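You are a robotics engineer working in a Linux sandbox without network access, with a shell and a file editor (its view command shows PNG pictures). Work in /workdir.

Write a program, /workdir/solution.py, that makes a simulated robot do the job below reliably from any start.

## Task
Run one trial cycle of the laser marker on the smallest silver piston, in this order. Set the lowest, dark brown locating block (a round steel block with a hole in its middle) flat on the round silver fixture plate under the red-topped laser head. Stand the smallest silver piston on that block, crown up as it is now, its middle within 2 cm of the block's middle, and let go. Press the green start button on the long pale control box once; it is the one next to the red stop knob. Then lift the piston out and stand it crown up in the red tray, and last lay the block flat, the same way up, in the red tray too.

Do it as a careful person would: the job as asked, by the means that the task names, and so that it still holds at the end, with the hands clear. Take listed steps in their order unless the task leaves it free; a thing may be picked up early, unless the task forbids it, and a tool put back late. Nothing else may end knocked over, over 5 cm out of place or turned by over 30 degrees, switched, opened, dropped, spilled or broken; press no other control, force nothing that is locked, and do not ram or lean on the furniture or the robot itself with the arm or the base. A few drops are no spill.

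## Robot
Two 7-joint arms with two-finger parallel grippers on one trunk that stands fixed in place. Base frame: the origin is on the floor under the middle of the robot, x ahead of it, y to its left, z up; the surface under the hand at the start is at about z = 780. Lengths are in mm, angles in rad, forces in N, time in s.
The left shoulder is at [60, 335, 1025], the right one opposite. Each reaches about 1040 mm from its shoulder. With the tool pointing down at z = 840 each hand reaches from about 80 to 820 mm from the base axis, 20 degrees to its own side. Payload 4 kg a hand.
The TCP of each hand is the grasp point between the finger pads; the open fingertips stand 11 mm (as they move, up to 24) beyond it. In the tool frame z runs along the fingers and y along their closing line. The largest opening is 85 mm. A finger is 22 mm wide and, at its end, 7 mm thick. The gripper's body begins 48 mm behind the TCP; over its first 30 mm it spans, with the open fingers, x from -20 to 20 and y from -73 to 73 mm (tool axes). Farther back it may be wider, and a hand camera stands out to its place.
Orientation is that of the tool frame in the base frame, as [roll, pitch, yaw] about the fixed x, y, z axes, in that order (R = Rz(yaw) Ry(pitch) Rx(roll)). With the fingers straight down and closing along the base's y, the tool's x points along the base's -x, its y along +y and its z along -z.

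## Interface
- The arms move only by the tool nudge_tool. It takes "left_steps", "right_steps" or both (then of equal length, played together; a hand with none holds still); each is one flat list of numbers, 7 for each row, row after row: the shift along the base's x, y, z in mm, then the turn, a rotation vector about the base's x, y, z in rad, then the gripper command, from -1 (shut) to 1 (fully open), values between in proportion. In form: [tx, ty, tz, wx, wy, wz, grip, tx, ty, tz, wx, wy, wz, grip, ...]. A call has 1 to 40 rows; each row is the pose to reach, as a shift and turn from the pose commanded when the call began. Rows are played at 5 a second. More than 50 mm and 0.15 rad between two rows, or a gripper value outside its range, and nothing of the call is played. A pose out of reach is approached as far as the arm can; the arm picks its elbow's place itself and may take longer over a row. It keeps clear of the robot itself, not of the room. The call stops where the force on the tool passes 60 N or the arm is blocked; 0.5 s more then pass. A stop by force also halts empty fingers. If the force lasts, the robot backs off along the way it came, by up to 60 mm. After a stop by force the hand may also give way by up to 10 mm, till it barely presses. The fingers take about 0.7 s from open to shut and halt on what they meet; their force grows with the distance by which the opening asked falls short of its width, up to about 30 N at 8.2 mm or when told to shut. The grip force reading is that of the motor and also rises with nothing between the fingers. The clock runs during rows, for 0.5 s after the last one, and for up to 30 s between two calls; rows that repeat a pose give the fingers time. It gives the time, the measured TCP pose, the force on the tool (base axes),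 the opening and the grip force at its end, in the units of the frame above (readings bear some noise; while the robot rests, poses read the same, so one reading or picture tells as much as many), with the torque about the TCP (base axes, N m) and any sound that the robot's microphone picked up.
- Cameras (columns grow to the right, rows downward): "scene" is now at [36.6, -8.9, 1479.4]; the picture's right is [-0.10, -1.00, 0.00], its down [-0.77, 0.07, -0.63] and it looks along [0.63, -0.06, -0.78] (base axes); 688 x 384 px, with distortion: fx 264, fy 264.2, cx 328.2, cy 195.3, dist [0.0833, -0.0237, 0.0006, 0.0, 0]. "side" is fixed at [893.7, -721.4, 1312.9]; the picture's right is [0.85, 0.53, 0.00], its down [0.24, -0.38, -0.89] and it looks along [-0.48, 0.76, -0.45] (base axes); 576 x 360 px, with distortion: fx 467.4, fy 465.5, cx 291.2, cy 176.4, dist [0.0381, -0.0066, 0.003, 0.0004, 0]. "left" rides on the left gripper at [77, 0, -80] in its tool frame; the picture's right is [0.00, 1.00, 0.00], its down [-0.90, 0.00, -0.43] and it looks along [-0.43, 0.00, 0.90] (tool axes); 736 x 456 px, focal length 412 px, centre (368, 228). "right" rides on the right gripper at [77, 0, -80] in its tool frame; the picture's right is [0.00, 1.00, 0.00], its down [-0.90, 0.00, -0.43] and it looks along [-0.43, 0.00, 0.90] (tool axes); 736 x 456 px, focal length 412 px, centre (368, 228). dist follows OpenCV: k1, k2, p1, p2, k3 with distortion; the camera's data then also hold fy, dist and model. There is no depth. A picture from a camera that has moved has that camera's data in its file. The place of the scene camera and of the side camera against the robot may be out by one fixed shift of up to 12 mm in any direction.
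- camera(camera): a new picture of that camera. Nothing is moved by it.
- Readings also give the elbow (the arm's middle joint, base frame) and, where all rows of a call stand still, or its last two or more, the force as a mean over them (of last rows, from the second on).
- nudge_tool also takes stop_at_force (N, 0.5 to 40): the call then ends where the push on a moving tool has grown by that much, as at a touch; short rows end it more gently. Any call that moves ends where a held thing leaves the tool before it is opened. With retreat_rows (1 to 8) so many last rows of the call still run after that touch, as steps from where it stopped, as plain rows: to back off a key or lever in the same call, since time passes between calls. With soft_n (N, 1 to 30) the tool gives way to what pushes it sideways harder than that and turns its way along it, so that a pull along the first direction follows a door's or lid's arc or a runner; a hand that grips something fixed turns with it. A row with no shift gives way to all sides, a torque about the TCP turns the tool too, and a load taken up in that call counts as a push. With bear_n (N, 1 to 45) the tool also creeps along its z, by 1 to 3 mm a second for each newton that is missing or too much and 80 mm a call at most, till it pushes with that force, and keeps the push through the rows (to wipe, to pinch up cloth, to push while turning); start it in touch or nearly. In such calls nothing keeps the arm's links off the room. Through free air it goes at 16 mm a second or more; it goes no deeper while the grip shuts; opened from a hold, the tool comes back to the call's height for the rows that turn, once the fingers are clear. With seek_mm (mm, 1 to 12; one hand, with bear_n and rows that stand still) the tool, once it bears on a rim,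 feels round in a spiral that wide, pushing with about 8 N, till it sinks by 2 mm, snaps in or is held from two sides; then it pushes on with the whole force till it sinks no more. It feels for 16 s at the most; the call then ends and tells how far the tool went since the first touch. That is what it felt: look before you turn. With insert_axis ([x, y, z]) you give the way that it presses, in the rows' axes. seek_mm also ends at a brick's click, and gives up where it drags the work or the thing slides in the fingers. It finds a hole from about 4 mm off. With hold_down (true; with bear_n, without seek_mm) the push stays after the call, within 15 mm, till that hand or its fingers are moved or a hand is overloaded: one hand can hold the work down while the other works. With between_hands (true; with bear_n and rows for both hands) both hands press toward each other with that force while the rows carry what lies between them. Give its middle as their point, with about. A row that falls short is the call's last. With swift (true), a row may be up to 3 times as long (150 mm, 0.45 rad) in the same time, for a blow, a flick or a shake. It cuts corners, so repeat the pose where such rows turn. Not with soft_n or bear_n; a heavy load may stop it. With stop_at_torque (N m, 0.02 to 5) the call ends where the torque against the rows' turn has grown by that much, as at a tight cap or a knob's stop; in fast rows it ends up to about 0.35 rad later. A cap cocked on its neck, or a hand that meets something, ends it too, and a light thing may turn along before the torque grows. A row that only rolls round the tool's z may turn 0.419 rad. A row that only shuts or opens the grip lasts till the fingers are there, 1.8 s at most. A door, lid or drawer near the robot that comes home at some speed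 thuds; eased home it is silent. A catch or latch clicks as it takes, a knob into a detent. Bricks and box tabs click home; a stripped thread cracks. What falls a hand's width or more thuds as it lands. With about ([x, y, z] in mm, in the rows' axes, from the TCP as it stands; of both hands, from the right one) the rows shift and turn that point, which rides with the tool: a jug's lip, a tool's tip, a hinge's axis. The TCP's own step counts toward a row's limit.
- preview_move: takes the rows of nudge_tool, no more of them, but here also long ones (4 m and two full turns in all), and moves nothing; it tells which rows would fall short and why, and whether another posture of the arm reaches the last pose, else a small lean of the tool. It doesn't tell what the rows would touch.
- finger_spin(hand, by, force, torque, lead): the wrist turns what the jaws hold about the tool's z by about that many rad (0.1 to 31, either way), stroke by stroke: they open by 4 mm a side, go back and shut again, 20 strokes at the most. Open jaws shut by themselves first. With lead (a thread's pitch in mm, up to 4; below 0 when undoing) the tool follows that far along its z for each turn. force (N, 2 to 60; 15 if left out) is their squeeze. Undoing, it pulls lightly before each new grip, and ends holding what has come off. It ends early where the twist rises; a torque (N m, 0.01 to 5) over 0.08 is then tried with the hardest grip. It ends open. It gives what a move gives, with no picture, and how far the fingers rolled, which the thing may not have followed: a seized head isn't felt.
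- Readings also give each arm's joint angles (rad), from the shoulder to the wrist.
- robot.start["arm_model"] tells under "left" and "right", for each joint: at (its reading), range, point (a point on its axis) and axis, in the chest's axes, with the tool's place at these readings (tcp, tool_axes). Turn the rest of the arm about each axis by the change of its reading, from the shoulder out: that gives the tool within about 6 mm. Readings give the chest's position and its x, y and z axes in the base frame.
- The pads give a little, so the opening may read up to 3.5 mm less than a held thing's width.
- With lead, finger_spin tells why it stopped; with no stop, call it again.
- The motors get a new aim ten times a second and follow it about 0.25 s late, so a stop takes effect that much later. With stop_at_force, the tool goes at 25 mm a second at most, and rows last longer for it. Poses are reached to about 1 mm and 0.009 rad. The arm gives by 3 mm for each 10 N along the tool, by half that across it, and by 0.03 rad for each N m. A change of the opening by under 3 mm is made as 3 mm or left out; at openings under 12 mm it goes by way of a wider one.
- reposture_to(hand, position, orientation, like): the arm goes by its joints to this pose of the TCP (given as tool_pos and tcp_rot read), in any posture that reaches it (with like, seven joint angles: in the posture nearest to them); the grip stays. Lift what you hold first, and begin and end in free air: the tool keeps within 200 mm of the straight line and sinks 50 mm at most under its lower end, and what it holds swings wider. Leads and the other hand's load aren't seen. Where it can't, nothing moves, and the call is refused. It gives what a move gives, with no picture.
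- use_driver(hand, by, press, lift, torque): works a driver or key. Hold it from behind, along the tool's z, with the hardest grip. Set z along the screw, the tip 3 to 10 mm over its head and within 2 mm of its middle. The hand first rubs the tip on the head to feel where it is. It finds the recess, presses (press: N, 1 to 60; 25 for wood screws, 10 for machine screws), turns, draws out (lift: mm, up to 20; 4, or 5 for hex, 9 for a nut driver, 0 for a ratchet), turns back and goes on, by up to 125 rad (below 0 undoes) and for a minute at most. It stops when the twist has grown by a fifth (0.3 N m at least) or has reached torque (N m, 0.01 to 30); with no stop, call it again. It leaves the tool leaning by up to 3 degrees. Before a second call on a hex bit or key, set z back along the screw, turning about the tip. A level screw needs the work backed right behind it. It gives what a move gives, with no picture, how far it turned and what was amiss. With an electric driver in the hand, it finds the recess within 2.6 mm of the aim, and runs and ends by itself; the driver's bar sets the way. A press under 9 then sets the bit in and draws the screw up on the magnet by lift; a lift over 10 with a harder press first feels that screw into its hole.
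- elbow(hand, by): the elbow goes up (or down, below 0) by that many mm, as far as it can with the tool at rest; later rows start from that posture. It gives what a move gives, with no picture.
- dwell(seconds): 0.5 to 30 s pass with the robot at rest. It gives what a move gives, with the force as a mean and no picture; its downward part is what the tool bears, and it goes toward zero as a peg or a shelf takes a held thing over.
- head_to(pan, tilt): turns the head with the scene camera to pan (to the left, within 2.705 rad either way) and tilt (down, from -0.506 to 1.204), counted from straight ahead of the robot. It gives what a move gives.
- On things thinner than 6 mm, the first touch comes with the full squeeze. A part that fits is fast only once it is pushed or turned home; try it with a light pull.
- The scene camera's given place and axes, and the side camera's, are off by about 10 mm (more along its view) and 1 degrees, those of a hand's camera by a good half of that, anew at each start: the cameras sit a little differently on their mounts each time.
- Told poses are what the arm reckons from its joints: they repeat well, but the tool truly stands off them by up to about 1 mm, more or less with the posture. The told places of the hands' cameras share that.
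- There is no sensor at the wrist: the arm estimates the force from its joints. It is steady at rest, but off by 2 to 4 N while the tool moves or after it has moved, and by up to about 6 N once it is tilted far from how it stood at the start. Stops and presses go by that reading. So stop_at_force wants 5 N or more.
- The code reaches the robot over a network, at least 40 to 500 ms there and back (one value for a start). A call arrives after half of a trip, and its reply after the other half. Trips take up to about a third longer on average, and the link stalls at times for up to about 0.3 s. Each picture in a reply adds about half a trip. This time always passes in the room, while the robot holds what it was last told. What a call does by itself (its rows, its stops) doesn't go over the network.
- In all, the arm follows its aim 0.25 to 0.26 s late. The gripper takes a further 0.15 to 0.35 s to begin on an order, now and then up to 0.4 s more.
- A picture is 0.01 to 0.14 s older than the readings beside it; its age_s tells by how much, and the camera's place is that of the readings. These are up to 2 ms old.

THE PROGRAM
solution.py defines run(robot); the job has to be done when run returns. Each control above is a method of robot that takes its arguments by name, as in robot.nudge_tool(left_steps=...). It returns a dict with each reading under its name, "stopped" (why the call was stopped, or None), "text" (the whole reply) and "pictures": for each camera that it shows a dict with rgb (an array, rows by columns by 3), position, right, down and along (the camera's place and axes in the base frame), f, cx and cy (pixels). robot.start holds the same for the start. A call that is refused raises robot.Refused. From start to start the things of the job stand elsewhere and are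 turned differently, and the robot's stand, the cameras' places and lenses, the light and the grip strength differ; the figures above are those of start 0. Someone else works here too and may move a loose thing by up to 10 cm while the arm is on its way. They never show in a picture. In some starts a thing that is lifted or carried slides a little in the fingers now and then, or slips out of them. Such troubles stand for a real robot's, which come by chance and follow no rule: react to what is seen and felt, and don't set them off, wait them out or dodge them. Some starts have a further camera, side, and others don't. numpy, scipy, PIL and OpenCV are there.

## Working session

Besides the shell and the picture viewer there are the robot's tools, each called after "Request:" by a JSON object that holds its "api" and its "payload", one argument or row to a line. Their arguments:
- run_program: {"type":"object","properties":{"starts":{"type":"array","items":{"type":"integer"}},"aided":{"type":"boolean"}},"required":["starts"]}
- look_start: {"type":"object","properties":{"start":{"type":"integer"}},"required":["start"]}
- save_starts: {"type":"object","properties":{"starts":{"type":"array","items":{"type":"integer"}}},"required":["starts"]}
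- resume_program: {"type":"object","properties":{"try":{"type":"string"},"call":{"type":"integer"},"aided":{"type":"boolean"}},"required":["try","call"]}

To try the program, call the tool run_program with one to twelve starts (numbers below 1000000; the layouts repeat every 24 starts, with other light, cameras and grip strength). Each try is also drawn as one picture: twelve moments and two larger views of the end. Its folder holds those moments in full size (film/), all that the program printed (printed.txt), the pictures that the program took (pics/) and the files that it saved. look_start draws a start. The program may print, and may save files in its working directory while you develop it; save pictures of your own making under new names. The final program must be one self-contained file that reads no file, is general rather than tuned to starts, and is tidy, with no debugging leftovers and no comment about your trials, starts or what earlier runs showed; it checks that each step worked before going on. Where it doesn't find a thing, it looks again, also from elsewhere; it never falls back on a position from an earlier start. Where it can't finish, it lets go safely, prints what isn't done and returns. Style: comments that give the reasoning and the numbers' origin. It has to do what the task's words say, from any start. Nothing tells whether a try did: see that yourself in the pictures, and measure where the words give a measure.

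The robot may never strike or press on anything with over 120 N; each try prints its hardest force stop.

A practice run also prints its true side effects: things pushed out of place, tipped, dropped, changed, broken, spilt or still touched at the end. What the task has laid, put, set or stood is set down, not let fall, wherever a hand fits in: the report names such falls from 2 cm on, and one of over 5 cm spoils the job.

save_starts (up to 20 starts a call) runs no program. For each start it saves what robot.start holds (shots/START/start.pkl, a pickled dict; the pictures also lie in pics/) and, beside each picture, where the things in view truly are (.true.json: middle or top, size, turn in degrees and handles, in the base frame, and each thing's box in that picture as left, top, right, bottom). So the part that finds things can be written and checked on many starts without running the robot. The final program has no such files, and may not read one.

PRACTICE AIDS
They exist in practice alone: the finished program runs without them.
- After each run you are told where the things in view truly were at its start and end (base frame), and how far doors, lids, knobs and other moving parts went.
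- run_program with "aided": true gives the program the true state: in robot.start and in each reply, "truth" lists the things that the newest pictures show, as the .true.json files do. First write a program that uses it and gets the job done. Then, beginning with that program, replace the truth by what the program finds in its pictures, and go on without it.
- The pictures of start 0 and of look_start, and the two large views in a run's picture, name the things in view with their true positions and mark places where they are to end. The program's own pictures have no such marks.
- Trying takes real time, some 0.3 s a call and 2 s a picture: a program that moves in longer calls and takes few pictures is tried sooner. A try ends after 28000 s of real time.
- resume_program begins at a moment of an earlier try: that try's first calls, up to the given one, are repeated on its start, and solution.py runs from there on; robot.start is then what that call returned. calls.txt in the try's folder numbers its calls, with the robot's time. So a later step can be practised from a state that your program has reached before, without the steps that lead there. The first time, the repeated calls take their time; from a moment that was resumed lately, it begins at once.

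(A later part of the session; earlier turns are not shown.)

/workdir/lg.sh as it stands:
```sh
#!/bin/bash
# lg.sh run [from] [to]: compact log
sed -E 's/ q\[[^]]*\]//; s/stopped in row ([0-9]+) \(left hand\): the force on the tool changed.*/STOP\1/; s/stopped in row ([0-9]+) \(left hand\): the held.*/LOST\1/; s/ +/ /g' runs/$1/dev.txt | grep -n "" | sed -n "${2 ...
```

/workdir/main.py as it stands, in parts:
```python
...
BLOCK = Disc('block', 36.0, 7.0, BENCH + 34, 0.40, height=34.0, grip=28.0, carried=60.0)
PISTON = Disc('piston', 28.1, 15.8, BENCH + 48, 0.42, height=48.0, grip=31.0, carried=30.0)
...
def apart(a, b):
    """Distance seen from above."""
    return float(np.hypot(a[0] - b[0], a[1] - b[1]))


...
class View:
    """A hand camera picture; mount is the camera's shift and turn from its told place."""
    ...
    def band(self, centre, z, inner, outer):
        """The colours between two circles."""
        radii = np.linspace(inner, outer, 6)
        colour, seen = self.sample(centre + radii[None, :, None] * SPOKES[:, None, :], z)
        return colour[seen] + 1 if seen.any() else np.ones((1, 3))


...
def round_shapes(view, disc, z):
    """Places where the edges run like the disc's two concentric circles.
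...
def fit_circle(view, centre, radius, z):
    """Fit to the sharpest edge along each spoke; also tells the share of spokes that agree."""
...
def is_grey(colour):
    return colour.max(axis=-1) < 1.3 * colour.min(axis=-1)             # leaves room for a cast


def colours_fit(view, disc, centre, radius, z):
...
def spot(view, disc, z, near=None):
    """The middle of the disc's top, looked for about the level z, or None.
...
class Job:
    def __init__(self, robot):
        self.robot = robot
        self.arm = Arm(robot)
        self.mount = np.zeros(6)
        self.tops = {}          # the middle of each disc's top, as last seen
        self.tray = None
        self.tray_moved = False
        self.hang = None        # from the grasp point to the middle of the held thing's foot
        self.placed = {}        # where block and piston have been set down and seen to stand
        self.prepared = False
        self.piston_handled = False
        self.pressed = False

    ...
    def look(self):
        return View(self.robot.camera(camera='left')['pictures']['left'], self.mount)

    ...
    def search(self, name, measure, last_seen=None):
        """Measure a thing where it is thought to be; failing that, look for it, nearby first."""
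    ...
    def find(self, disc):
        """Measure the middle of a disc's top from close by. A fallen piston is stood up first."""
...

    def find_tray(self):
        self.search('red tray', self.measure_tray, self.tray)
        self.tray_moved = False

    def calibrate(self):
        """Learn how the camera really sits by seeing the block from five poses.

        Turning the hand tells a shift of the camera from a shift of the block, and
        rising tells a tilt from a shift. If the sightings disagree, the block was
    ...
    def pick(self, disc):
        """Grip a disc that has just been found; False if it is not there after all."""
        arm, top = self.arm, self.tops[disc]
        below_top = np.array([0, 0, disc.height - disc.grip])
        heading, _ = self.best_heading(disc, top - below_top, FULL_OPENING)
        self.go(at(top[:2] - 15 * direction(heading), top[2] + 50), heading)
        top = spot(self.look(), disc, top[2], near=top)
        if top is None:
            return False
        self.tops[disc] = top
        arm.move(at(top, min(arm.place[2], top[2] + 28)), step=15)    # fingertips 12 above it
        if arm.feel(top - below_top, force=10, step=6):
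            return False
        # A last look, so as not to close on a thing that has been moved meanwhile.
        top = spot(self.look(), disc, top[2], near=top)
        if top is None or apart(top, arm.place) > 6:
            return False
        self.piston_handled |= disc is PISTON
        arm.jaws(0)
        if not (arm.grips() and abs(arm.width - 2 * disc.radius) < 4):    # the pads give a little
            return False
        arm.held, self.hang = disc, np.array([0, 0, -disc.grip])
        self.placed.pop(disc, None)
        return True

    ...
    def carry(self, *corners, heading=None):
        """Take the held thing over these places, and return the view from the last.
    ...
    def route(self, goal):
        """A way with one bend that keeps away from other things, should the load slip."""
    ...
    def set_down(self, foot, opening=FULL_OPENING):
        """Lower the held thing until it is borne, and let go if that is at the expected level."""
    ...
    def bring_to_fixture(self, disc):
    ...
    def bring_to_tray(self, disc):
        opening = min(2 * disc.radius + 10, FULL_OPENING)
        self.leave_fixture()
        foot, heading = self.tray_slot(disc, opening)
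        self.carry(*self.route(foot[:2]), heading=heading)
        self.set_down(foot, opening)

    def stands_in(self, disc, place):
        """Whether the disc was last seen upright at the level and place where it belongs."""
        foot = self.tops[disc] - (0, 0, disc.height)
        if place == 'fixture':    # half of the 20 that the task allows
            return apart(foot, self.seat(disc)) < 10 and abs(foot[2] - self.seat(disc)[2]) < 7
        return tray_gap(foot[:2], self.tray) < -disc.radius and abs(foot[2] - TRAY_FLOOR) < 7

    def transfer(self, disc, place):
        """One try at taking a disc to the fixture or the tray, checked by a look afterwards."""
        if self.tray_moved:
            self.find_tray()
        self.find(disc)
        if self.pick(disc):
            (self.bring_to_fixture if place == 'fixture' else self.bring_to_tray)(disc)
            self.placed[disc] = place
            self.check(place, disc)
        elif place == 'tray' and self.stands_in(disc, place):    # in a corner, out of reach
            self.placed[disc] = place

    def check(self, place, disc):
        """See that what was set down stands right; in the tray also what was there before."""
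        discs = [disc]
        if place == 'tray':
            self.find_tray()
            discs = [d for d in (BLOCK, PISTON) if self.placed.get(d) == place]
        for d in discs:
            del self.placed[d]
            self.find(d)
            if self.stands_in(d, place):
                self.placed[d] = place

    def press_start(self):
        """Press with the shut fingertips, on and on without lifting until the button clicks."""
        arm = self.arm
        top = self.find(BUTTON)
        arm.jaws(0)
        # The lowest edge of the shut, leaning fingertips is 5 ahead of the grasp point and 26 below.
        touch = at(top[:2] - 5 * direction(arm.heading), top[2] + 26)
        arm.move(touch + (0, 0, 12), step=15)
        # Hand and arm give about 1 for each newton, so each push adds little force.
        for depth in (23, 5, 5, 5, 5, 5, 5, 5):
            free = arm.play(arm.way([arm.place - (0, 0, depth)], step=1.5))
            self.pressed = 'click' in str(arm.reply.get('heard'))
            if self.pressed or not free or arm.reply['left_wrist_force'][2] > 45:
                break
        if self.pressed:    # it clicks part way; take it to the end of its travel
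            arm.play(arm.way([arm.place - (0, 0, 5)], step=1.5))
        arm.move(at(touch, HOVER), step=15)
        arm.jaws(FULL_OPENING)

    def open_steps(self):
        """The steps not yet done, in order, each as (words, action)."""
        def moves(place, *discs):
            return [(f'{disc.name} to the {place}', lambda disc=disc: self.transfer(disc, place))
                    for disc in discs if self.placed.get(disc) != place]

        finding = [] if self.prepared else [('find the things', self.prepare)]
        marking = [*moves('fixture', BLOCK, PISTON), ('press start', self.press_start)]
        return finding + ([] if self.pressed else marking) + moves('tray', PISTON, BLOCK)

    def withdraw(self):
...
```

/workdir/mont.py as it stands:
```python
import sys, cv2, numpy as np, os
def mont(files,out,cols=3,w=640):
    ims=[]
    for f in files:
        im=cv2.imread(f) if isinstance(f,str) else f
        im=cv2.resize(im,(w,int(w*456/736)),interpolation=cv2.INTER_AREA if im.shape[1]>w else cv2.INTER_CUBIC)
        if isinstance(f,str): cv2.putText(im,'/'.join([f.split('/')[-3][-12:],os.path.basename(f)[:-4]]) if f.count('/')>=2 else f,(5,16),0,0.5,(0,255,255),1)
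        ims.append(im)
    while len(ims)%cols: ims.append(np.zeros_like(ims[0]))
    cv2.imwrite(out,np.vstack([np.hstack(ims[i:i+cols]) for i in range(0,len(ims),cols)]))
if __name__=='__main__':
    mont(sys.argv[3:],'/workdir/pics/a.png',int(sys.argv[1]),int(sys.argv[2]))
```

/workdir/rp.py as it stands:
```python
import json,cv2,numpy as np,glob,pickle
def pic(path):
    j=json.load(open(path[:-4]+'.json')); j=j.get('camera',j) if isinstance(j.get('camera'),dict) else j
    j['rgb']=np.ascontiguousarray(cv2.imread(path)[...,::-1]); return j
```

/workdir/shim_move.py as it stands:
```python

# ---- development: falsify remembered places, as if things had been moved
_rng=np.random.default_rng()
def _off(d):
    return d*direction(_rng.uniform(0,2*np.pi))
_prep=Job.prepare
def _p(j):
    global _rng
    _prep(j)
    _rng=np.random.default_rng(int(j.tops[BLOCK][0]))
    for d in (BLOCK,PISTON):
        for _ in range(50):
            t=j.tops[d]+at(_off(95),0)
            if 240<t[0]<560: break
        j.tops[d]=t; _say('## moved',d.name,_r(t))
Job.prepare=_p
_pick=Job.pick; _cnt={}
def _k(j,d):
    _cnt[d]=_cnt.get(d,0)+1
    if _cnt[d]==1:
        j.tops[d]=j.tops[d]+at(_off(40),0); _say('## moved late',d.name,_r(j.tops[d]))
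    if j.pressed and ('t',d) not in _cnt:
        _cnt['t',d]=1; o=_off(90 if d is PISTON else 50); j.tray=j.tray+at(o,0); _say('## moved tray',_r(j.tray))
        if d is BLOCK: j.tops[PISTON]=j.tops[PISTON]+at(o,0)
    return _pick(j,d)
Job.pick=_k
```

```bash
cd /workdir && ./lg.sh 012_start46 440 680 | grep -v "tray_has_moved -> False" | grep -vE "^[0-9]+:(look|measure_hang)" | head -150
```

```text
441:spot ['V', 'piston', 887.22] {'near': [297.3, -55.6, 887.2]} -> [296.9, -55.6, 887.2] 
444:play -> True @[290.1, -95.3, 868.7] h-1.36 t357.7 w55.5 F[2.5, -0.6, -1.3] 
446:spot ['V', 'piston', 887.13] {'near': [289.5, -94.8, 887.1]} -> [289.2, -94.6, 886.9] 
449:play -> True @[281.7, -134.4, 868.7] h-1.30 t359.6 w55.5 F[1.0, 0.0, -1.7] 
451:spot ['V', 'piston', 886.88] {'near': [280.8, -133.7, 886.9]} -> [281.4, -134.2, 887.8] 
454:play -> True @[275.3, -180.1, 867.6] h-1.23 t361.2 w55.5 F[2.8, -0.8, -2.1] 
456:spot ['V', 'piston', 886.68] {'near': [275.0, -179.9, 886.7]} -> [274.6, -179.8, 886.6] 
459:play -> True @[274.2, -180.5, 868.2] h-1.23 t362.7 w55.5 F[2.7, -0.6, -1.6] 
460:play -> True @[274.5, -180.7, 820.6] h-1.23 t365.4 w55.5 F[5.0, -1.1, -1.5] 
461:play -> False @[275.2, -181.4, 814.8] h-1.23 t367.7 w55.5 F[1.5, -1.2, -1.6] STOP7
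463:spot ['V', 'piston', 833.76] {'near': [274.5, -181.1, 833.8]} -> [274.5, -180.7, 833.1] 
465:jaws [66.2] -> None @[275.2, -181.5, 814.8] h-1.24 t369.7 w66.0 F[0.8, -1.5, -0.9] 
466:play -> True @[274.7, -181.5, 870.1] h-1.23 t371.5 w66.0 F[1.5, -0.9, -1.5] 
467:jaws [85.0] -> None @[274.7, -181.6, 870.2] h-1.24 t373.1 w85.2 F[1.5, -0.9, -1.4] 
468:set_down [[273.9, -180.3, 784.0], 66.2] -> None 
469:play -> True @[274.6, -180.9, 897.1] h-1.23 t374.4 w85.2 F[-0.8, -1.3, -2.5] 
470:play -> True @[279.0, -110.8, 979.9] h-1.11 t376.1 w85.2 F[3.1, -0.3, -1.2] 
472:spot_tray ['V'] -> [[305.5, -165.2, 0.5], np.True_] 
473:play -> True @[261.3, -153.8, 939.8] h-1.12 t378.0 w85.2 F[1.2, 1.1, 0.5] 
475:spot ['V', 'piston', 828.0] -> [274.9, -181.5, 831.1] 
476:find ['piston'] -> [274.9, -181.5, 831.1] 
477:stands_in ['piston', 'tray'] -> True 
478:transfer ['piston', 'tray'] -> None 
479:jaws [85.0] -> None @[261.1, -153.8, 939.3] h-1.12 t379.7 w85.2 F[1.3, 1.2, 0.4] 
480:play -> True @[260.4, -154.1, 940.0] h-1.11 t380.7 w85.2 F[1.8, -0.9, -0.5] 
481:play -> True @[480.1, 60.6, 990.1] h-0.58 t383.8 w85.2 F[2.0, -1.1, -1.3] 
482:reposture [[480.0, 60.0, 990.0], -0.58] -> None @[480.6, 60.0, 989.9] h-0.58 t386.8 w85.2 F[0.5, 0.5, -1.0] 
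483:withdraw [] -> None 
484:play -> True @[613.2, 256.1, 964.5] h-0.00 t389.4 w85.2 F[1.3, -2.5, -2.8] 
486:spot ['V', 'block', 814.0] -> [744.5, 255.5, 822.7] 
487:find ['block'] -> [744.5, 255.5, 822.7] 
488:## moved tray [341.4, -130.4, 0.5]
489:play -> True @[613.3, 254.4, 940.7] h0.01 t391.0 w85.2 F[1.1, -2.1, -2.6] 
490:play -> True @[614.1, 255.0, 871.8] h0.01 t392.4 w85.2 F[2.6, 0.5, -1.1] 
491:play -> True @[728.9, 255.4, 871.5] h0.01 t394.7 w85.2 F[0.9, -0.3, -0.6] 
493:spot ['V', 'block', 822.74] {'near': [744.5, 255.5, 822.7]} -> [744.2, 254.9, 822.8] 
494:play -> True @[745.5, 255.6, 851.3] h0.01 t396.6 w85.2 F[0.4, -0.6, -1.4] 
495:play -> True @[743.1, 254.1, 816.9] h0.01 t398.8 w85.2 F[0.4, 0.7, -2.5] 
497:spot ['V', 'block', 822.84] {'near': [744.2, 254.9, 822.8]} -> [744.0, 255.1, 823.2] 
498:jaws [0] -> None @[743.2, 254.4, 817.8] h0.01 t401.3 w71.7 F[0.3, 1.9, -0.7] 
499:pick ['block'] -> True 
500:play -> True @[743.9, 254.5, 867.2] h0.01 t403.9 w71.7 F[-0.9, -1.4, -12.8] 
502:spot ['V', 'block', 873.2] {'near': [743.9, 254.5, 873.2]} -> [744.7, 254.4, 871.7] 
505:play -> True @[593.0, 254.5, 869.9] h0.01 t406.7 w71.7 F[1.8, -2.0, -14.2] 
507:spot ['V', 'block', 874.43] {'near': [593.8, 254.4, 874.4]} -> [594.3, 254.3, 874.2] 
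510:play -> True @[543.6, 254.9, 869.0] h0.01 t409.1 w71.7 F[1.6, 0.6, -12.8] 
512:spot ['V', 'block', 873.32] {'near': [544.9, 254.7, 873.3]} -> [544.5, 254.8, 873.5] 
515:tray_slot ['block', 82.0] -> [[390.7, -106.1, 784.0], -2.7] 
516:route -> [[492.4, -54.6], [390.7, -106.1]] 
517:play -> True @[523.0, 129.2, 869.8] h-0.79 t412.8 w71.7 F[2.1, 2.2, -12.0] 
519:spot ['V', 'block', 874.29] {'near': [523.9, 129.1, 874.3]} -> [523.5, 128.2, 874.1] 
522:play -> True @[512.0, 64.2, 869.0] h-1.21 t415.1 w71.7 F[1.7, 0.0, -11.2] 
524:spot ['V', 'block', 873.32] {'near': [512.5, 63.2, 873.3]} -> [512.1, 62.0, 873.6] 
526:tray_has_moved -> True 
527:!! transfer ['block', 'tray'] Hindered 
528:free_place ['block'] -> [[473.8, 204.8], -0.81] 
529:play -> True @[501.9, 102.6, 870.1] h-1.10 t417.9 w71.7 F[1.3, -2.4, -13.6] 
531:spot ['V', 'block', 874.68] {'near': [502.0, 100.4, 874.7]} -> [502.2, 101.2, 874.3] 
533:play -> True @[491.8, 141.3, 870.4] h-0.99 t419.8 w71.7 F[1.4, 1.0, -10.2] 
535:spot ['V', 'block', 874.62] {'near': [492.1, 139.9, 874.6]} -> [492.1, 139.9, 874.8] 
537:play -> True @[480.2, 179.3, 868.9] h-0.89 t422.2 w71.7 F[2.5, -1.8, -10.1] 
539:spot ['V', 'block', 873.33] {'near': [480.5, 177.9, 873.3]} -> [480.6, 178.4, 873.3] 
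541:play -> True @[474.1, 204.5, 869.5] h-0.81 t423.8 w71.7 F[2.0, -1.0, -9.6] 
543:spot ['V', 'block', 873.91] {'near': [474.5, 203.6, 873.9]} -> [474.7, 203.4, 873.9] 
545:play -> False @[473.7, 205.1, 810.2] h-0.81 t431.6 w71.7 F[0.9, -0.6, -12.2] STOP33
546:put_aside [] -> None 
547:jaws [85.0] -> None @[473.4, 205.5, 811.6] h-0.81 t433.9 w85.2 F[2.5, -0.5, -2.2] 
548:play -> True @[473.8, 205.5, 869.8] h-0.81 t435.8 w85.2 F[1.6, -0.7, -1.0] 
549:play -> True @[473.8, 205.7, 896.4] h-0.81 t437.0 w85.2 F[0.4, 0.4, -2.2] 
550:play -> True @[479.4, 59.0, 989.9] h-0.59 t439.1 w85.2 F[1.0, -0.5, -1.7] 
551:reposture [[480.0, 60.0, 990.0], -0.58] -> None @[479.8, 60.0, 990.1] h-0.58 t442.3 w85.2 F[-1.4, -2.2, -1.6] 
552:withdraw [] -> None 
553:play -> True @[310.2, -79.7, 979.7] h-1.03 t444.7 w85.2 F[3.2, 0.3, 1.3] 
555:spot_tray ['V'] -> [[305.3, -165.5, 0.5], np.True_] 
556:play -> True @[452.8, 227.0, 939.8] h-0.76 t449.0 w85.2 F[0.6, 0.4, -0.2] 
558:spot ['V', 'block', 814.0] -> [475.7, 203.9, 814.2] 
559:find ['block'] -> [475.7, 203.9, 814.2] 
560:play -> True @[464.2, 214.1, 864.6] h-0.80 t451.0 w85.2 F[1.3, 0.0, -1.1] 
562:spot ['V', 'block', 814.23] {'near': [475.7, 203.9, 814.2]} -> [475.4, 203.5, 815.4] 
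563:play -> True @[476.8, 202.9, 843.0] h-0.80 t452.6 w85.2 F[-0.3, 1.1, 1.0] 
564:play -> True @[474.5, 204.3, 809.4] h-0.79 t454.7 w85.2 F[1.2, -0.6, 2.1] 
566:spot ['V', 'block', 815.38] {'near': [475.4, 203.5, 815.4]} -> [475.6, 203.4, 815.0] 
567:jaws [0] -> None @[474.7, 204.2, 809.8] h-0.79 t457.3 w71.7 F[-0.7, 1.6, 1.7] 
568:pick ['block'] -> True 
569:tray_slot ['block', 82.0] -> [[256.0, -190.1, 784.0], -2.7] 
570:route -> [[303.8, 100.7], [256.0, -190.1]] 
571:play -> True @[474.3, 203.8, 868.4] h-0.79 t459.3 w71.7 F[1.4, -0.7, -11.5] 
573:spot ['V', 'block', 874.4] {'near': [474.3, 203.8, 874.4]} -> [475.4, 202.8, 872.6] 
576:play -> True @[378.3, 145.9, 869.1] h-1.33 t461.7 w71.7 F[2.5, -0.3, -9.4] 
578:spot ['V', 'block', 873.33] {'near': [379.4, 144.9, 873.3]} -> [378.3, 144.2, 874.0] 
581:play -> True @[315.4, 107.8, 869.6] h-1.66 t463.8 w71.7 F[2.2, 0.0, -10.7] 
583:spot ['V', 'block', 874.45] {'near': [315.4, 106.1, 874.5]} -> [314.9, 106.0, 874.6] 
586:play -> True @[303.8, 101.4, 868.7] h-1.71 t465.2 w71.7 F[5.4, 0.4, -8.7] 
588:spot ['V', 'block', 873.65] {'near': [303.3, 99.6, 873.7]} -> [303.5, 99.4, 873.5] 
591:play -> True @[294.2, 43.5, 869.0] h-1.91 t467.1 w71.7 F[1.2, 1.1, -10.7] 
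593:spot ['V', 'block', 873.82] {'near': [293.9, 41.5, 873.8]} -> [293.8, 41.7, 874.1] 
596:play -> True @[288.1, 3.7, 869.4] h-2.04 t468.7 w71.7 F[0.5, -0.7, -11.9] 
598:spot ['V', 'block', 874.48] {'near': [287.7, 1.9, 874.5]} -> [286.6, 2.9, 873.4] 
601:play -> True @[281.6, -35.3, 869.2] h-2.17 t470.4 w71.7 F[1.3, -1.3, -11.1] 
603:spot ['V', 'block', 873.18] {'near': [280.1, -36.1, 873.2]} -> [280.2, -36.8, 874.2] 
606:play -> True @[274.5, -75.6, 874.2] h-2.32 t472.1 w71.7 F[1.6, -0.9, -10.5] 
608:spot ['V', 'block', 879.17] {'near': [273.1, -77.1, 879.2]} -> [273.9, -76.6, 879.0] 
611:play -> True @[269.1, -114.4, 873.8] h-2.44 t473.7 w71.7 F[1.2, -0.1, -9.6] 
613:spot ['V', 'block', 878.64] {'near': [268.5, -115.4, 878.6]} -> [266.9, -115.7, 878.8] 
616:play -> True @[261.6, -154.2, 874.7] h-2.57 t475.6 w71.7 F[0.4, 1.7, -12.4] 
618:spot ['V', 'block', 879.7] {'near': [259.4, -155.5, 879.7]} -> [260.2, -155.3, 879.3] 
621:play -> True @[256.2, -190.3, 874.3] h-2.71 t477.4 w71.7 F[1.4, 0.7, -11.6] 
623:spot ['V', 'block', 878.94] {'near': [254.8, -191.4, 878.9]} -> [254.3, -191.4, 879.1] 
626:play -> True @[258.0, -188.5, 874.6] h-2.70 t478.8 w71.7 F[-0.1, 0.0, -12.2] 
627:play -> False @[258.2, -188.8, 861.8] h-2.70 t480.6 w71.7 F[1.3, -0.6, -8.8] STOP4
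629:spot ['V', 'block', 866.64] {'near': [256.3, -189.9, 866.6]} -> [256.7, -189.8, 866.4] 
631:!! set_down [[256.0, -190.1, 784.0], 82.0] Hindered 
632:!! transfer ['block', 'tray'] Hindered 
633:free_place ['block'] -> [[413.8, 54.8], -1.03] 
634:play -> True @[258.0, -188.3, 874.4] h-2.70 t482.2 w71.7 F[1.2, -0.8, -12.8] 
636:spot ['V', 'block', 879.05] {'near': [256.5, -189.3, 879.0]} -> [256.0, -189.4, 879.3] 
639:play -> True @[278.9, -154.9, 873.6] h-2.46 t484.1 w71.7 F[0.3, -1.8, -10.6] 
641:spot ['V', 'block', 878.47] {'near': [276.9, -156.0, 878.5]} -> [277.8, -156.7, 878.5] 
644:play -> True @[300.8, -121.0, 874.5] h-2.24 t485.9 w71.7 F[1.7, -4.0, -10.4] 
646:spot ['V', 'block', 879.43] {'near': [299.7, -122.8, 879.4]} -> [299.8, -122.7, 879.1] 
649:play -> True @[322.7, -87.4, 874.4] h-2.01 t487.9 w71.7 F[1.9, -3.1, -9.3] 
651:spot ['V', 'block', 878.99] {'near': [321.7, -89.1, 879.0]} -> [321.8, -89.6, 879.2] 
654:play -> True @[344.0, -54.1, 874.9] h-1.77 t489.8 w71.7 F[0.8, -1.1, -11.2] 
656:spot ['V', 'block', 879.67] {'near': [343.1, -56.3, 879.7]} -> [343.4, -56.1, 879.7] 
659:play -> True @[366.0, -20.2, 868.6] h-1.55 t491.8 w71.7 F[1.4, -2.0, -10.4] 
661:spot ['V', 'block', 873.44] {'near': [365.4, -22.2, 873.4]} -> [365.6, -21.7, 873.6] 
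664:play -> True @[387.7, 13.3, 869.2] h-1.32 t493.7 w71.7 F[0.5, -1.9, -10.3] 
666:spot ['V', 'block', 874.15] {'near': [387.3, 11.8, 874.2]} -> [387.0, 11.8, 873.8] 
669:play -> True @[413.4, 55.0, 869.4] h-1.03 t495.7 w71.7 F[1.2, -2.4, -10.9] 
671:spot ['V', 'block', 874.03] {'near': [412.7, 53.5, 874.0]} -> [413.8, 53.2, 874.5] 
674:play -> False @[413.4, 54.7, 810.1] h-1.03 t503.5 w71.7 F[3.1, -1.3, -9.9] STOP32
675:put_aside [] -> None 
676:jaws [85.0] -> None @[413.3, 54.6, 810.0] h-1.03 t505.2 w85.2 F[2.7, -0.8, 0.6] 
677:play -> True @[413.6, 55.2, 869.9] h-1.04 t507.2 w85.2 F[1.2, -2.7, -0.4] 
678:play -> True @[413.0, 54.7, 897.3] h-1.04 t508.4 w85.2 F[1.0, -0.7, -1.4] 
679:play -> True @[480.7, 60.0, 990.1] h-0.57 t510.2 w85.2 F[0.5, 1.3, -3.0] 
680:reposture [[480.0, 60.0, 990.0], -0.58] -> None @[480.2, 59.5, 989.8] h-0.58 t511.7 w85.2 F[0.7, 0.3, -1.4] 
```

```bash
cd /workdir && ./lg.sh 012_start45 325 337; ./lg.sh 012_start45 600 740 | grep -v "tray_has_moved -> False" | grep -vE "^[0-9]+:(look|measure_hang)" | head -90
```

```text
325:play -> True @[610.8, 356.2, 939.7] h0.01 t247.0 w85.3 F[0.4, -0.2, 1.3] 
326:play -> True @[610.9, 356.5, 872.3] h0.00 t248.2 w85.3 F[0.9, 0.8, 0.9] 
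327:play -> True @[729.8, 356.5, 871.7] h0.01 t250.6 w85.3 F[0.3, 0.0, 0.2] 
328:look [] -> V pic57
329:spot ['V', 'piston', 866.38] {'near': [744.6, 356.7, 866.4]} -> [742.1, 356.8, 870.1] 
330:play -> True @[742.0, 356.3, 870.7] h0.01 t251.8 w85.3 F[0.9, 0.6, 1.2] 
331:play -> True @[741.7, 357.4, 854.1] h0.01 t253.1 w85.3 F[0.5, 1.3, 0.8] 
332:look [] -> V pic58
333:spot ['V', 'piston', 870.13] {'near': [742.1, 356.8, 870.1]} -> None 
334:pick ['piston'] -> False 
335:stands_in ['piston', 'tray'] -> False 
336:transfer ['piston', 'tray'] -> None 
337:jaws [85.0] -> None @[741.9, 357.2, 854.6] h0.01 t254.4 w85.3 F[0.5, 1.2, 0.8] 
600:spot ['V', 'piston', 832.99] {'near': [281.1, -250.9, 833.0]} -> [280.9, -250.9, 832.9] 
602:jaws [66.2] -> None @[280.7, -251.2, 815.4] h-0.62 t374.6 w65.9 F[-0.1, 0.2, 1.7] 
603:play -> True @[280.2, -250.7, 869.7] h-0.62 t376.3 w65.9 F[-1.2, 0.4, 0.1] 
604:jaws [85.0] -> None @[280.2, -250.7, 869.8] h-0.62 t377.9 w84.8 F[-1.3, 0.4, 0.1] 
605:set_down [[280.7, -250.4, 784.0], 66.2] -> None 
606:play -> True @[281.1, -250.6, 897.1] h-0.62 t379.0 w84.8 F[0.2, 0.7, 0.9] 
607:play -> True @[271.2, -158.1, 980.0] h-1.16 t380.9 w84.8 F[1.3, -0.2, 1.0] 
609:spot_tray ['V'] -> [[295.1, -212.7, 1.2], np.True_] 
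610:play -> True @[267.6, -223.5, 940.1] h-1.16 t382.4 w84.8 F[0.3, 0.6, 0.6] 
612:spot ['V', 'piston', 828.0] -> [281.1, -251.2, 831.8] 
613:find ['piston'] -> [281.1, -251.2, 831.8] 
614:stands_in ['piston', 'tray'] -> True 
615:transfer ['piston', 'tray'] -> None 
616:jaws [85.0] -> None @[267.8, -223.0, 939.8] h-1.16 t383.8 w84.8 F[0.3, 0.5, 0.6] 
617:play -> True @[268.7, -222.9, 940.3] h-1.16 t384.7 w84.8 F[0.1, 1.0, 1.6] 
618:play -> True @[479.0, 60.2, 989.6] h-0.58 t387.7 w84.8 F[-0.4, -0.3, 1.2] 
619:reposture [[480.0, 60.0, 990.0], -0.58] -> None @[479.5, 60.2, 990.0] h-0.58 t389.4 w84.8 F[0.1, -0.1, -0.1] 
620:withdraw [] -> None 
621:play -> True @[612.1, 355.9, 965.5] h0.00 t392.2 w84.8 F[1.5, 0.0, 1.9] 
623:spot ['V', 'block', 814.0] -> [741.7, 356.1, 821.5] 
624:find ['block'] -> [741.7, 356.1, 821.5] 
625:## moved tray [247.7, -228.6, 1.2]
626:play -> True @[610.9, 355.6, 940.0] h-0.01 t393.4 w84.8 F[0.4, -0.4, 1.5] 
627:play -> True @[611.0, 356.5, 871.0] h-0.02 t394.6 w84.8 F[1.0, 0.9, 1.2] 
628:play -> True @[726.8, 356.4, 870.9] h-0.01 t396.9 w84.8 F[-0.4, -0.1, 1.1] 
630:spot ['V', 'block', 821.49] {'near': [741.7, 356.1, 821.5]} -> [741.9, 356.2, 822.1] 
631:play -> True @[742.1, 356.6, 850.3] h-0.00 t398.2 w84.8 F[-0.8, -0.5, 1.1] 
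632:play -> True @[741.2, 355.9, 816.2] h-0.00 t400.2 w84.8 F[0.2, 0.2, 0.2] 
634:spot ['V', 'block', 822.08] {'near': [741.9, 356.2, 822.1]} -> [742.3, 356.1, 822.9] 
635:jaws [0] -> None @[741.3, 356.0, 816.2] h-0.00 t402.6 w70.8 F[0.1, 1.5, 0.7] 
636:pick ['block'] -> True 
637:play -> True @[741.6, 355.6, 867.4] h-0.00 t405.0 w70.8 F[0.9, 0.0, -9.2] 
639:spot ['V', 'block', 873.4] {'near': [741.6, 355.6, 873.4]} -> [742.6, 355.6, 873.4] 
642:play -> True @[591.3, 355.5, 868.7] h-0.01 t408.1 w70.8 F[0.8, 0.2, -9.3] 
644:spot ['V', 'block', 874.75] {'near': [592.3, 355.5, 874.7]} -> [592.2, 355.8, 874.1] 
647:play -> True @[541.6, 356.4, 869.2] h-0.01 t409.7 w70.8 F[0.3, 0.6, -9.6] 
649:spot ['V', 'block', 874.56] {'near': [542.5, 356.7, 874.6]} -> [542.4, 356.5, 874.5] 
652:tray_slot ['block', 82.0] -> [[265.4, -181.8, 784.0], -1.9] 
653:route -> [[332.7, -31.5], [265.4, -181.8]] 
654:play -> True @[471.0, 225.4, 869.8] h-0.73 t412.4 w70.8 F[1.1, 0.3, -8.3] 
656:spot ['V', 'block', 875.05] {'near': [471.8, 225.5, 875.1]} -> [471.7, 225.2, 875.4] 
659:play -> True @[399.0, 92.7, 867.7] h-1.14 t414.7 w70.8 F[0.3, 1.4, -9.0] 
661:spot ['V', 'block', 873.3] {'near': [399.7, 92.5, 873.3]} -> [400.2, 91.8, 873.5] 
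663:tray_has_moved -> True 
664:!! transfer ['block', 'tray'] Hindered 
665:play -> False @[399.5, 92.7, 809.3] h-1.24 t422.0 w70.8 F[0.1, 0.7, -9.5] STOP32
666:put_aside [] -> None 
667:jaws [85.0] -> None @[399.7, 92.1, 809.1] h-1.24 t423.5 w85.3 F[1.0, 2.0, 1.6] 
668:play -> True @[399.1, 92.7, 869.1] h-1.24 t426.1 w85.3 F[-0.1, 0.8, 0.6] 
669:play -> True @[398.3, 92.3, 897.4] h-1.24 t427.3 w85.3 F[0.5, -0.7, 0.6] 
670:play -> True @[481.0, 59.8, 990.5] h-0.57 t429.2 w85.3 F[-0.2, 0.4, 0.1] 
671:reposture [[480.0, 60.0, 990.0], -0.58] -> None @[479.6, 59.4, 989.6] h-0.58 t430.9 w85.3 F[0.0, 0.3, 0.9] 
672:withdraw [] -> None 
673:play -> True @[228.8, -171.8, 980.0] h-1.25 t434.0 w85.3 F[-0.5, 0.6, 0.6] 
675:spot_tray ['V'] -> [[296.4, -212.8, 1.2], np.True_] 
676:play -> True @[388.4, 121.7, 940.2] h-1.19 t437.4 w85.3 F[-1.3, 0.7, 0.2] 
678:spot ['V', 'block', 814.0] -> [400.4, 91.9, 812.5] 
679:find ['block'] -> [400.4, 91.9, 812.5] 
680:play -> True @[395.7, 105.9, 863.5] h-1.23 t439.7 w85.3 F[-0.1, 0.3, 0.2] 
682:spot ['V', 'block', 812.53] {'near': [400.4, 91.9, 812.5]} -> [400.3, 91.9, 814.3] 
683:play -> True @[400.0, 91.5, 841.2] h-1.23 t441.0 w85.3 F[0.2, 0.3, 1.1] 
684:play -> True @[400.4, 92.2, 808.4] h-1.23 t443.0 w85.3 F[-0.8, 0.4, 1.3] 
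686:spot ['V', 'block', 814.3] {'near': [400.3, 91.9, 814.3]} -> [400.8, 92.0, 815.1] 
687:jaws [0] -> None @[400.8, 91.9, 808.9] h-1.23 t445.2 w70.8 F[-2.4, -1.4, 1.4] 
688:pick ['block'] -> True 
689:tray_slot ['block', 82.0] -> [[305.1, -189.4, 784.0], -0.61] 
690:route -> [[353.0, -48.7], [305.1, -189.4]] 
691:play -> True @[400.8, 92.2, 868.1] h-1.24 t447.1 w70.8 F[-0.2, 0.5, -9.7] 
693:spot ['V', 'block', 874.1] {'near': [400.8, 92.2, 874.1]} -> [401.8, 91.8, 873.8] 
696:play -> True @[376.4, 20.0, 868.7] h-1.07 t448.9 w70.8 F[-0.4, 0.6, -9.9] 
698:spot ['V', 'block', 874.4] {'near': [377.4, 19.6, 874.4]} -> [377.9, 20.1, 874.5] 
701:play -> True @[363.3, -17.2, 867.4] h-0.99 t450.3 w70.8 F[-1.4, 2.0, -9.2] 
703:spot ['V', 'block', 873.19] {'near': [364.8, -17.1, 873.2]} -> [363.9, -17.7, 873.9] 
706:play -> True @[353.4, -49.5, 868.2] h-0.92 t451.6 w70.8 F[0.1, 0.6, -7.5] 
708:spot ['V', 'block', 874.74] {'near': [354.0, -50.0, 874.7]} -> [354.0, -50.0, 874.9] 
711:play -> True @[339.5, -87.9, 866.5] h-0.83 t452.9 w70.8 F[-0.1, 1.2, -8.6] 
713:spot ['V', 'block', 873.16] {'near': [340.1, -88.4, 873.2]} -> [341.0, -87.9, 872.8] 
716:play -> True @[327.5, -126.0, 868.1] h-0.75 t454.2 w70.8 F[0.1, 1.0, -9.4] 
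718:spot ['V', 'block', 874.45] {'near': [329.0, -126.0, 874.4]} -> [328.0, -126.2, 874.1] 
721:play -> True @[313.9, -164.0, 867.6] h-0.67 t456.4 w70.8 F[0.8, 1.1, -9.4] 
723:spot ['V', 'block', 873.58] {'near': [314.4, -164.2, 873.6]} -> [314.9, -163.6, 874.0] 
726:play -> True @[305.6, -188.9, 867.4] h-0.61 t460.3 w70.8 F[0.4, 0.7, -10.2] 
728:spot ['V', 'block', 873.76] {'near': [306.6, -188.5, 873.8]} -> [306.4, -188.5, 872.8] 
731:play -> True @[304.0, -189.4, 867.4] h-0.60 t461.4 w70.8 F[0.4, 0.3, -8.3] 
732:play -> False @[304.3, -189.4, 849.8] h-0.60 t465.3 w70.8 F[0.7, 1.1, -9.5] STOP5
734:spot ['V', 'block', 855.16] {'near': [305.1, -189.0, 855.2]} -> [305.4, -189.3, 856.1] 
736:!! set_down [[305.1, -189.4, 784.0], 82.0] Hindered 
737:!! transfer ['block', 'tray'] Hindered 
738:free_place ['block'] -> [[411.2, 5.5], -0.75] 
739:play -> True @[304.1, -189.0, 868.4] h-0.60 t466.6 w70.8 F[1.2, -0.3, -8.7] 
```

```bash
cd /workdir && F=$(ls runs/012_start45/pics/*_left.png | grep -v /000_ | sed -n '57p;58p;60p;61p'); python mont.py 2 640 $F; cat > t10.py <<'E'
import sys,numpy as np,main as M
from rp import pic
for p in sys.argv[1:]:
    v=M.View(pic(p),np.zeros(6)); z=869
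    for c,r,s in M.round_shapes(v,M.PISTON,z):
        c2,r2,sh=M.fit_circle(v,c,r,z)
        face = v.band(c2, z, r2 * M.PISTON.inner / M.PISTON.radius + 3, r2 - 3); sur=v.band(c2,z,r2+5,r2+14)
        print(p[-14:],c2.round(1),round(r2,1),round(s,2),round(sh,2),M.colours_fit(v,M.PISTON,c2,r2,z),M.is_grey(face).mean().round(2),np.percentile(face,85).round(),(M.is_grey(sur)&(sur.mean(1)>np.median(face))).mean().round(2))
E
python t10.py $F
```

```text
s/199_left.png [741.1 354.9] 28.0 0.65 0.99 True 1.0 251.0 0.32
s/202_left.png [740.6 352.2] 30.3 0.52 0.71 True 0.99 240.0 0.16
s/216_left.png [741.1 354.9] 27.9 0.66 1.0 True 1.0 233.0 0.3
s/219_left.png [741.4 354.8] 28.0 0.51 0.72 True 1.0 253.0 0.22
```

View /workdir/pics/a.png

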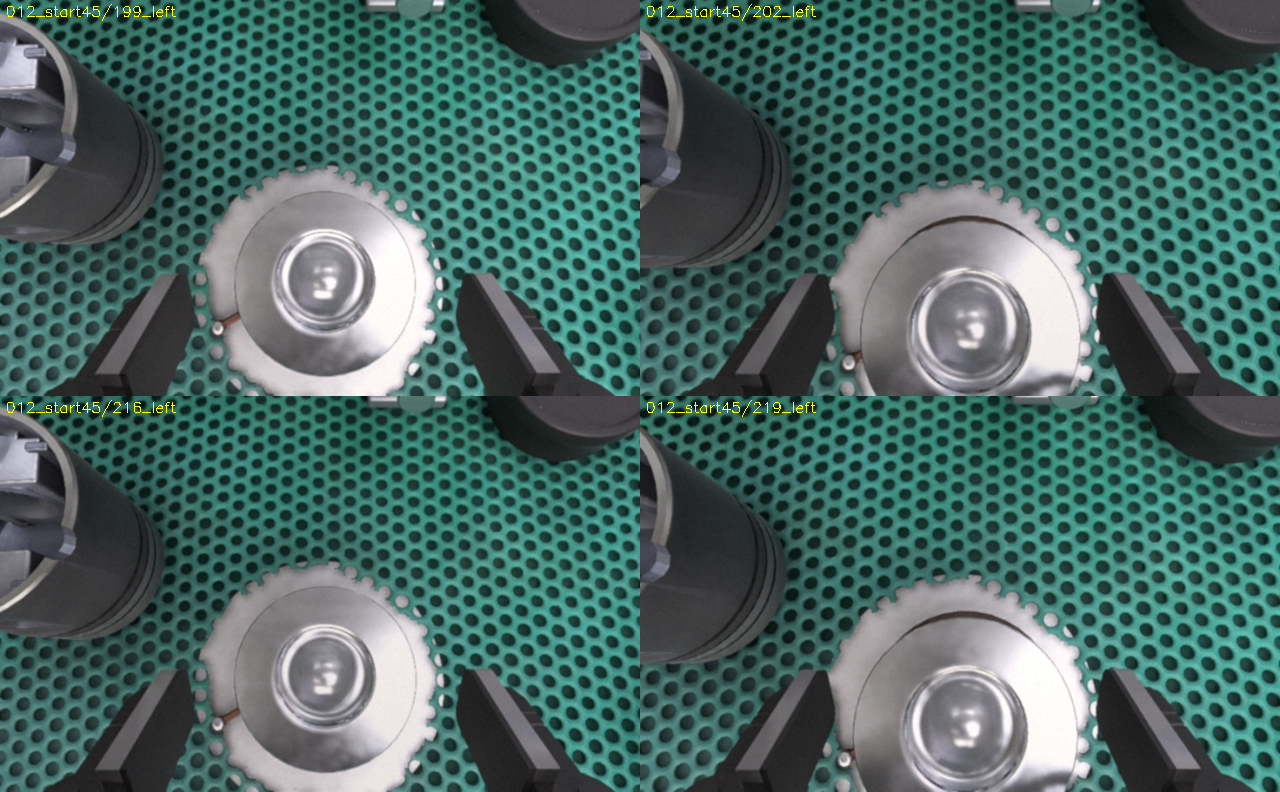

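```bash
cd /workdir && python - <<'E'
s=open('main.py').read()
def rep(a,b):
    global s
    assert s.count(a)==1,(s.count(a),a)
    s=s.replace(a,b)
rep('''        # A last look, so as not to close on a thing that has been moved meanwhile.
        top = spot(self.look(), disc, top[2], near=top)
        if top is None or apart(top, arm.place) > 6:
            return False
''','''        # A last look, so as not to close askew on a thing that has been moved meanwhile.
        # If it is gone altogether, the width tells.
        top = spot(self.look(), disc, top[2])
        if top is not None and apart(top, arm.place) > 6:
            return False
''')
rep('''    def find_tray(self):
        self.search('red tray', self.measure_tray, self.tray)
        self.tray_moved = False
''','''    def find_tray(self):
        """Measure the tray, and what has been put in it, for that moves along."""
        self.tray_in_doubt = True
        self.search('red tray', self.measure_tray, self.tray)
        for disc in [disc for disc, place in self.placed.items() if place == 'tray']:
            self.check(disc)
        self.tray_in_doubt = False
''')
rep('''        self.carry(*self.route(foot[:2]), heading=heading)
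        self.set_down(foot, opening)
''','''        self.carry(*self.route(foot[:2]), heading=heading)
        self.tray_in_doubt = True    # whether or not setting down works, it may shift something
        self.set_down(foot, opening)
''')
rep('''        """One try at taking a disc to the fixture or the tray, checked by a look afterwards."""
        if self.tray_moved:
            self.find_tray()
        self.find(disc)
        if self.pick(disc):
            (self.bring_to_fixture if place == 'fixture' else self.bring_to_tray)(disc)
            self.placed[disc] = place
            self.check(place, disc)
        elif place == 'tray' and self.stands_in(disc, place):    # in a corner, out of reach
            self.placed[disc] = place
''','''        """One try at taking a disc to the fixture or the tray, checked by a look afterwards."""
        self.find(disc)
        if not self.pick(disc):
            if place == 'tray' and self.stands_in(disc, place):    # in a corner, out of reach
                self.placed[disc] = place
        elif place == 'fixture':
            self.bring_to_fixture(disc)
            self.placed[disc] = place
            self.check(disc)
        else:
            self.bring_to_tray(disc)
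            self.placed[disc] = place
            self.find_tray()
''')
a=s.index("    def check(self, place, disc):"); b=s.index("    def press_start")
s=s[:a]+'''    def check(self, disc):
        """Look whether a disc stands where it was set down; if not, its step is open again."""
        place = self.placed.pop(disc)
        self.find(disc)
        if self.stands_in(disc, place):
            self.placed[disc] = place

'''+s[b:]
rep('''        finding = [] if self.prepared else [('find the things', self.prepare)]
        marking = [*moves('fixture', BLOCK, PISTON), ('press start', self.press_start)]
        return finding + ([] if self.pressed else marking) + moves('tray', PISTON, BLOCK)
''','''        steps = [] if self.prepared else [('find the things', self.prepare)]
        if self.tray_in_doubt:
            steps += [('check the tray', self.find_tray)]
        if not self.pressed:
            steps += [*moves('fixture', BLOCK, PISTON), ('press start', self.press_start)]
        return steps + moves('tray', PISTON, BLOCK)
''')
s=s.replace('self.tray_moved','self.tray_in_doubt')
open('main.py','w').write(s)
E
grep -n "tray_in_doubt" main.py
```

```text
580:        self.tray_in_doubt = False
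628:            gap = tray_gap(xy, self.tray) - 100 * self.tray_in_doubt    # as far as it may have gone
744:        self.tray_in_doubt = True
748:        self.tray_in_doubt = False
861:        if not self.tray_in_doubt and tray_has_moved(view, self.tray, self.load(), self.control_box):
862:            self.tray_in_doubt = True
1015:        self.tray_in_doubt = True    # whether or not setting down works, it may shift something
1073:        if self.tray_in_doubt:
```

```bash
cd /workdir && python - <<'E'
s=open('main.py').read()
a='''        for disc in [disc for disc, place in self.placed.items() if place == 'tray']:
            self.check(disc)
        self.tray_in_doubt = False
'''
b='''        self.tray_in_doubt = False
        for disc in [disc for disc, place in self.placed.items() if place == 'tray']:
            self.check(disc)
'''
assert a in s
open('main.py','w').write(s.replace(a,b))
E
cat main.py shim.py shim_move.py > solution.py
```

```text
(no output)
```

Request:
{"api": "run_program", "payload": {
  "starts": [46,47,48]
}}

```text
start 46: the program ran to its end; ended at 510 s after 337 calls; force stops 0; side effects: none; picture: runs/013_start46/film.png
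truly, at the start (base frame, mm): low dark locating block middle [430.0, 247.0, 797.0], turned -85.0 degrees; marking fixture top [741.0, 256.0, 781.0], turned -90.0 degrees; small silver piston middle [239.0, 154.0, 804.0], turned -12.0 degrees; green start button middle [538.0, -325.0, 826.0], slid to -0.0 (shut 0.0, open 2.0); reject tray top [305.0, -164.0, 784.0], turned 26.0 degrees; red reject tray middle [305.0, -164.0, 802.0], turned 26.0 degrees; dark piston middle [684.0, 34.0, 822.0], turned -75.0 degrees; dark piston middle [657.0, -87.0, 822.0], turned 28.0 degrees; red stop knob middle [538.0, -391.0, 852.0], slid to 0.0 (shut 0.0, open 7.0)
truly, at the end (base frame, mm): low dark locating block middle [356.0, -140.0, 801.0], turned 180.0 degrees; marking fixture top [741.0, 256.0, 781.0], turned -90.0 degrees; small silver piston middle [275.0, -180.0, 808.0], turned 43.0 degrees; green start button middle [538.0, -325.0, 826.0], slid to -0.0 (shut 0.0, open 2.0); reject tray top [305.0, -164.0, 784.0], turned 26.0 degrees; dark piston middle [684.0, 34.0, 822.0], turned -75.0 degrees; dark piston middle [657.0, -87.0, 822.0], turned 28.0 degrees; red reject tray middle [305.0, -164.0, 802.0], turned 26.0 degrees; dark piston middle [781.0, -60.0, 822.0], turned 10.0 degrees; blue reset button middle [538.0, -581.0, 826.0], slid to -0.0 (shut 0.0, open 2.0); grade dial middle [535.0, -522.0, 834.0], turned to -45.0 degrees (shut -45.0, open 45.0)
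truly, parts that move: green start button slides from 0 (shut) to 2 (open) mm: -0 at the start, -0 to 2.5 on the way, -0 at the end; red stop knob slides from 0 (shut) to 7 (open) mm: 0 at the start, 0 to 0 on the way, 0 at the end; blue reset button slides from 0 (shut) to 2 (open) mm: -0 at the start, -0 to -0 on the way, -0 at the end; grade dial turns from -45 (shut) to 45 (open) degrees: -45 at the start, -45 to -45 on the way, -45 at the end; laser head slides from 0 (shut) to 60 (open) mm: -0 at the start, -0 to -0 on the way, -0 at the end; extractor switch turns from -40 (shut) to 40 (open) degrees: 40 at the start, 40 to 40 on the way, 40 at the end; power button slides from 0 (shut) to 2 (open) mm: -0 at the start, -0 to -0 on the way, -0 at the end; bench scale tare button slides from 0 (shut) to 2 (open) mm: -0 at the start, -0 to -0 on the way, -0 at the end
The trial cycle is done.

start 47: the program ran to its end; ended at 564 s after 436 calls; force stops 0; side effects: none; picture: runs/013_start47/film.png
truly, at the start (base frame, mm): low dark locating block middle [268.0, 293.0, 797.0], turned 71.0 degrees; marking fixture top [741.0, 306.0, 781.0], turned -90.0 degrees; small silver piston middle [494.0, 250.0, 804.0], turned -146.0 degrees; green start button middle [538.0, -275.0, 826.0], slid to -0.0 (shut 0.0, open 2.0); reject tray top [330.0, -81.0, 784.0], turned 119.0 degrees; red reject tray middle [330.0, -81.0, 802.0], turned 119.0 degrees; dark piston middle [684.0, 84.0, 822.0], turned -75.0 degrees; dark piston middle [657.0, -37.0, 822.0], turned 28.0 degrees; red stop knob middle [538.0, -341.0, 852.0], slid to 0.0 (shut 0.0, open 7.0)
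truly, at the end (base frame, mm): low dark locating block middle [308.0, -39.0, 801.0], turned 92.0 degrees; marking fixture top [741.0, 306.0, 781.0], turned -90.0 degrees; small silver piston middle [349.0, -117.0, 808.0], turned 112.0 degrees; green start button middle [538.0, -275.0, 826.0], slid to -0.0 (shut 0.0, open 2.0); reject tray top [330.0, -81.0, 784.0], turned 119.0 degrees; dark piston middle [657.0, -37.0, 822.0], turned 28.0 degrees; dark piston middle [684.0, 84.0, 822.0], turned -75.0 degrees; red reject tray middle [330.0, -81.0, 802.0], turned 119.0 degrees; dark piston middle [781.0, -10.0, 822.0], turned 10.0 degrees; red stop knob middle [538.0, -341.0, 852.0], slid to 0.0 (shut 0.0, open 7.0); silver piston middle [783.0, -190.0, 821.0], turned -30.0 degrees; route card middle [866.0, -6.0, 784.0], its own corners [[822.0, 43.0, 784.0], [840.0, -67.0, 784.0], [911.0, -56.0, 784.0], [893.0, 55.0, 784.0]], 100% lying open
truly, parts that move: green start button slides from 0 (shut) to 2 (open) mm: -0 at the start, -0 to 2.5 on the way, -0 at the end; red stop knob slides from 0 (shut) to 7 (open) mm: 0 at the start, 0 to 0 on the way, 0 at the end; laser head slides from 0 (shut) to 60 (open) mm: -0 at the start, -0 to -0 on the way, -0 at the end; extractor switch turns from -40 (shut) to 40 (open) degrees: 40 at the start, 40 to 40 on the way, 40 at the end; grade dial turns from -45 (shut) to 45 (open) degrees: -45 at the start, -45 to -45 on the way, -45 at the end; blue reset button slides from 0 (shut) to 2 (open) mm: -0 at the start, -0 to -0 on the way, -0 at the end; bench scale tare button slides from 0 (shut) to 2 (open) mm: -0 at the start, -0 to -0 on the way, -0 at the end; power button slides from 0 (shut) to 2 (open) mm: -0 at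 the start, -0 to -0 on the way, -0 at the end
The trial cycle is done.

start 48: the program ran to its end; ended at 500 s after 381 calls; force stops 0; side effects: none; picture: runs/013_start48/film.png
truly, at the start (base frame, mm): low dark locating block middle [349.0, 178.0, 797.0], turned 35.0 degrees; marking fixture top [791.0, 306.0, 781.0], turned -90.0 degrees; small silver piston middle [532.0, 183.0, 804.0], turned -132.0 degrees; green start button middle [588.0, -275.0, 826.0], slid to -0.0 (shut 0.0, open 2.0); reject tray top [402.0, -247.0, 784.0], turned 175.0 degrees; red reject tray middle [402.0, -247.0, 802.0], turned 175.0 degrees; red stop knob middle [588.0, -341.0, 852.0], slid to 0.0 (shut 0.0, open 7.0); dark piston middle [734.0, 84.0, 822.0], turned -75.0 degrees; extractor switch middle [585.0, -408.0, 834.0], turned to 40.0 degrees (shut -40.0, open 40.0); dark piston middle [707.0, -37.0, 822.0], turned 28.0 degrees
truly, at the end (base frame, mm): low dark locating block middle [458.0, -253.0, 801.0], turned 115.0 degrees; marking fixture top [791.0, 306.0, 781.0], turned -90.0 degrees; small silver piston middle [365.0, -242.0, 808.0], turned 118.0 degrees; green start button middle [588.0, -275.0, 826.0], slid to -0.0 (shut 0.0, open 2.0); reject tray top [402.0, -247.0, 784.0], turned 175.0 degrees; dark piston middle [707.0, -37.0, 822.0], turned 28.0 degrees; dark piston middle [734.0, 84.0, 822.0], turned -75.0 degrees; red reject tray middle [402.0, -247.0, 802.0], turned 175.0 degrees; dark piston middle [831.0, -10.0, 822.0], turned 10.0 degrees; red stop knob middle [588.0, -341.0, 852.0], slid to 0.0 (shut 0.0, open 7.0)
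truly, parts that move: green start button slides from 0 (shut) to 2 (open) mm: -0 at the start, -0 to 2.5 on the way, -0 at the end; red stop knob slides from 0 (shut) to 7 (open) mm: 0 at the start, 0 to 0 on the way, 0 at the end; extractor switch turns from -40 (shut) to 40 (open) degrees: 40 at the start, 40 to 40 on the way, 40 at the end; laser head slides from 0 (shut) to 60 (open) mm: -0 at the start, -0 to -0 on the way, -0 at the end; grade dial turns from -45 (shut) to 45 (open) degrees: -45 at the start, -45 to -45 on the way, -45 at the end; blue reset button slides from 0 (shut) to 2 (open) mm: -0 at the start, -0 to -0 on the way, -0 at the end; bench scale tare button slides from 0 (shut) to 2 (open) mm: -0 at the start, -0 to -0 on the way, -0 at the end; power button slides from 0 (shut) to 2 (open) mm: -0 at the start, -0 to -0 on the way, -0 at the end
The trial cycle is done.
```

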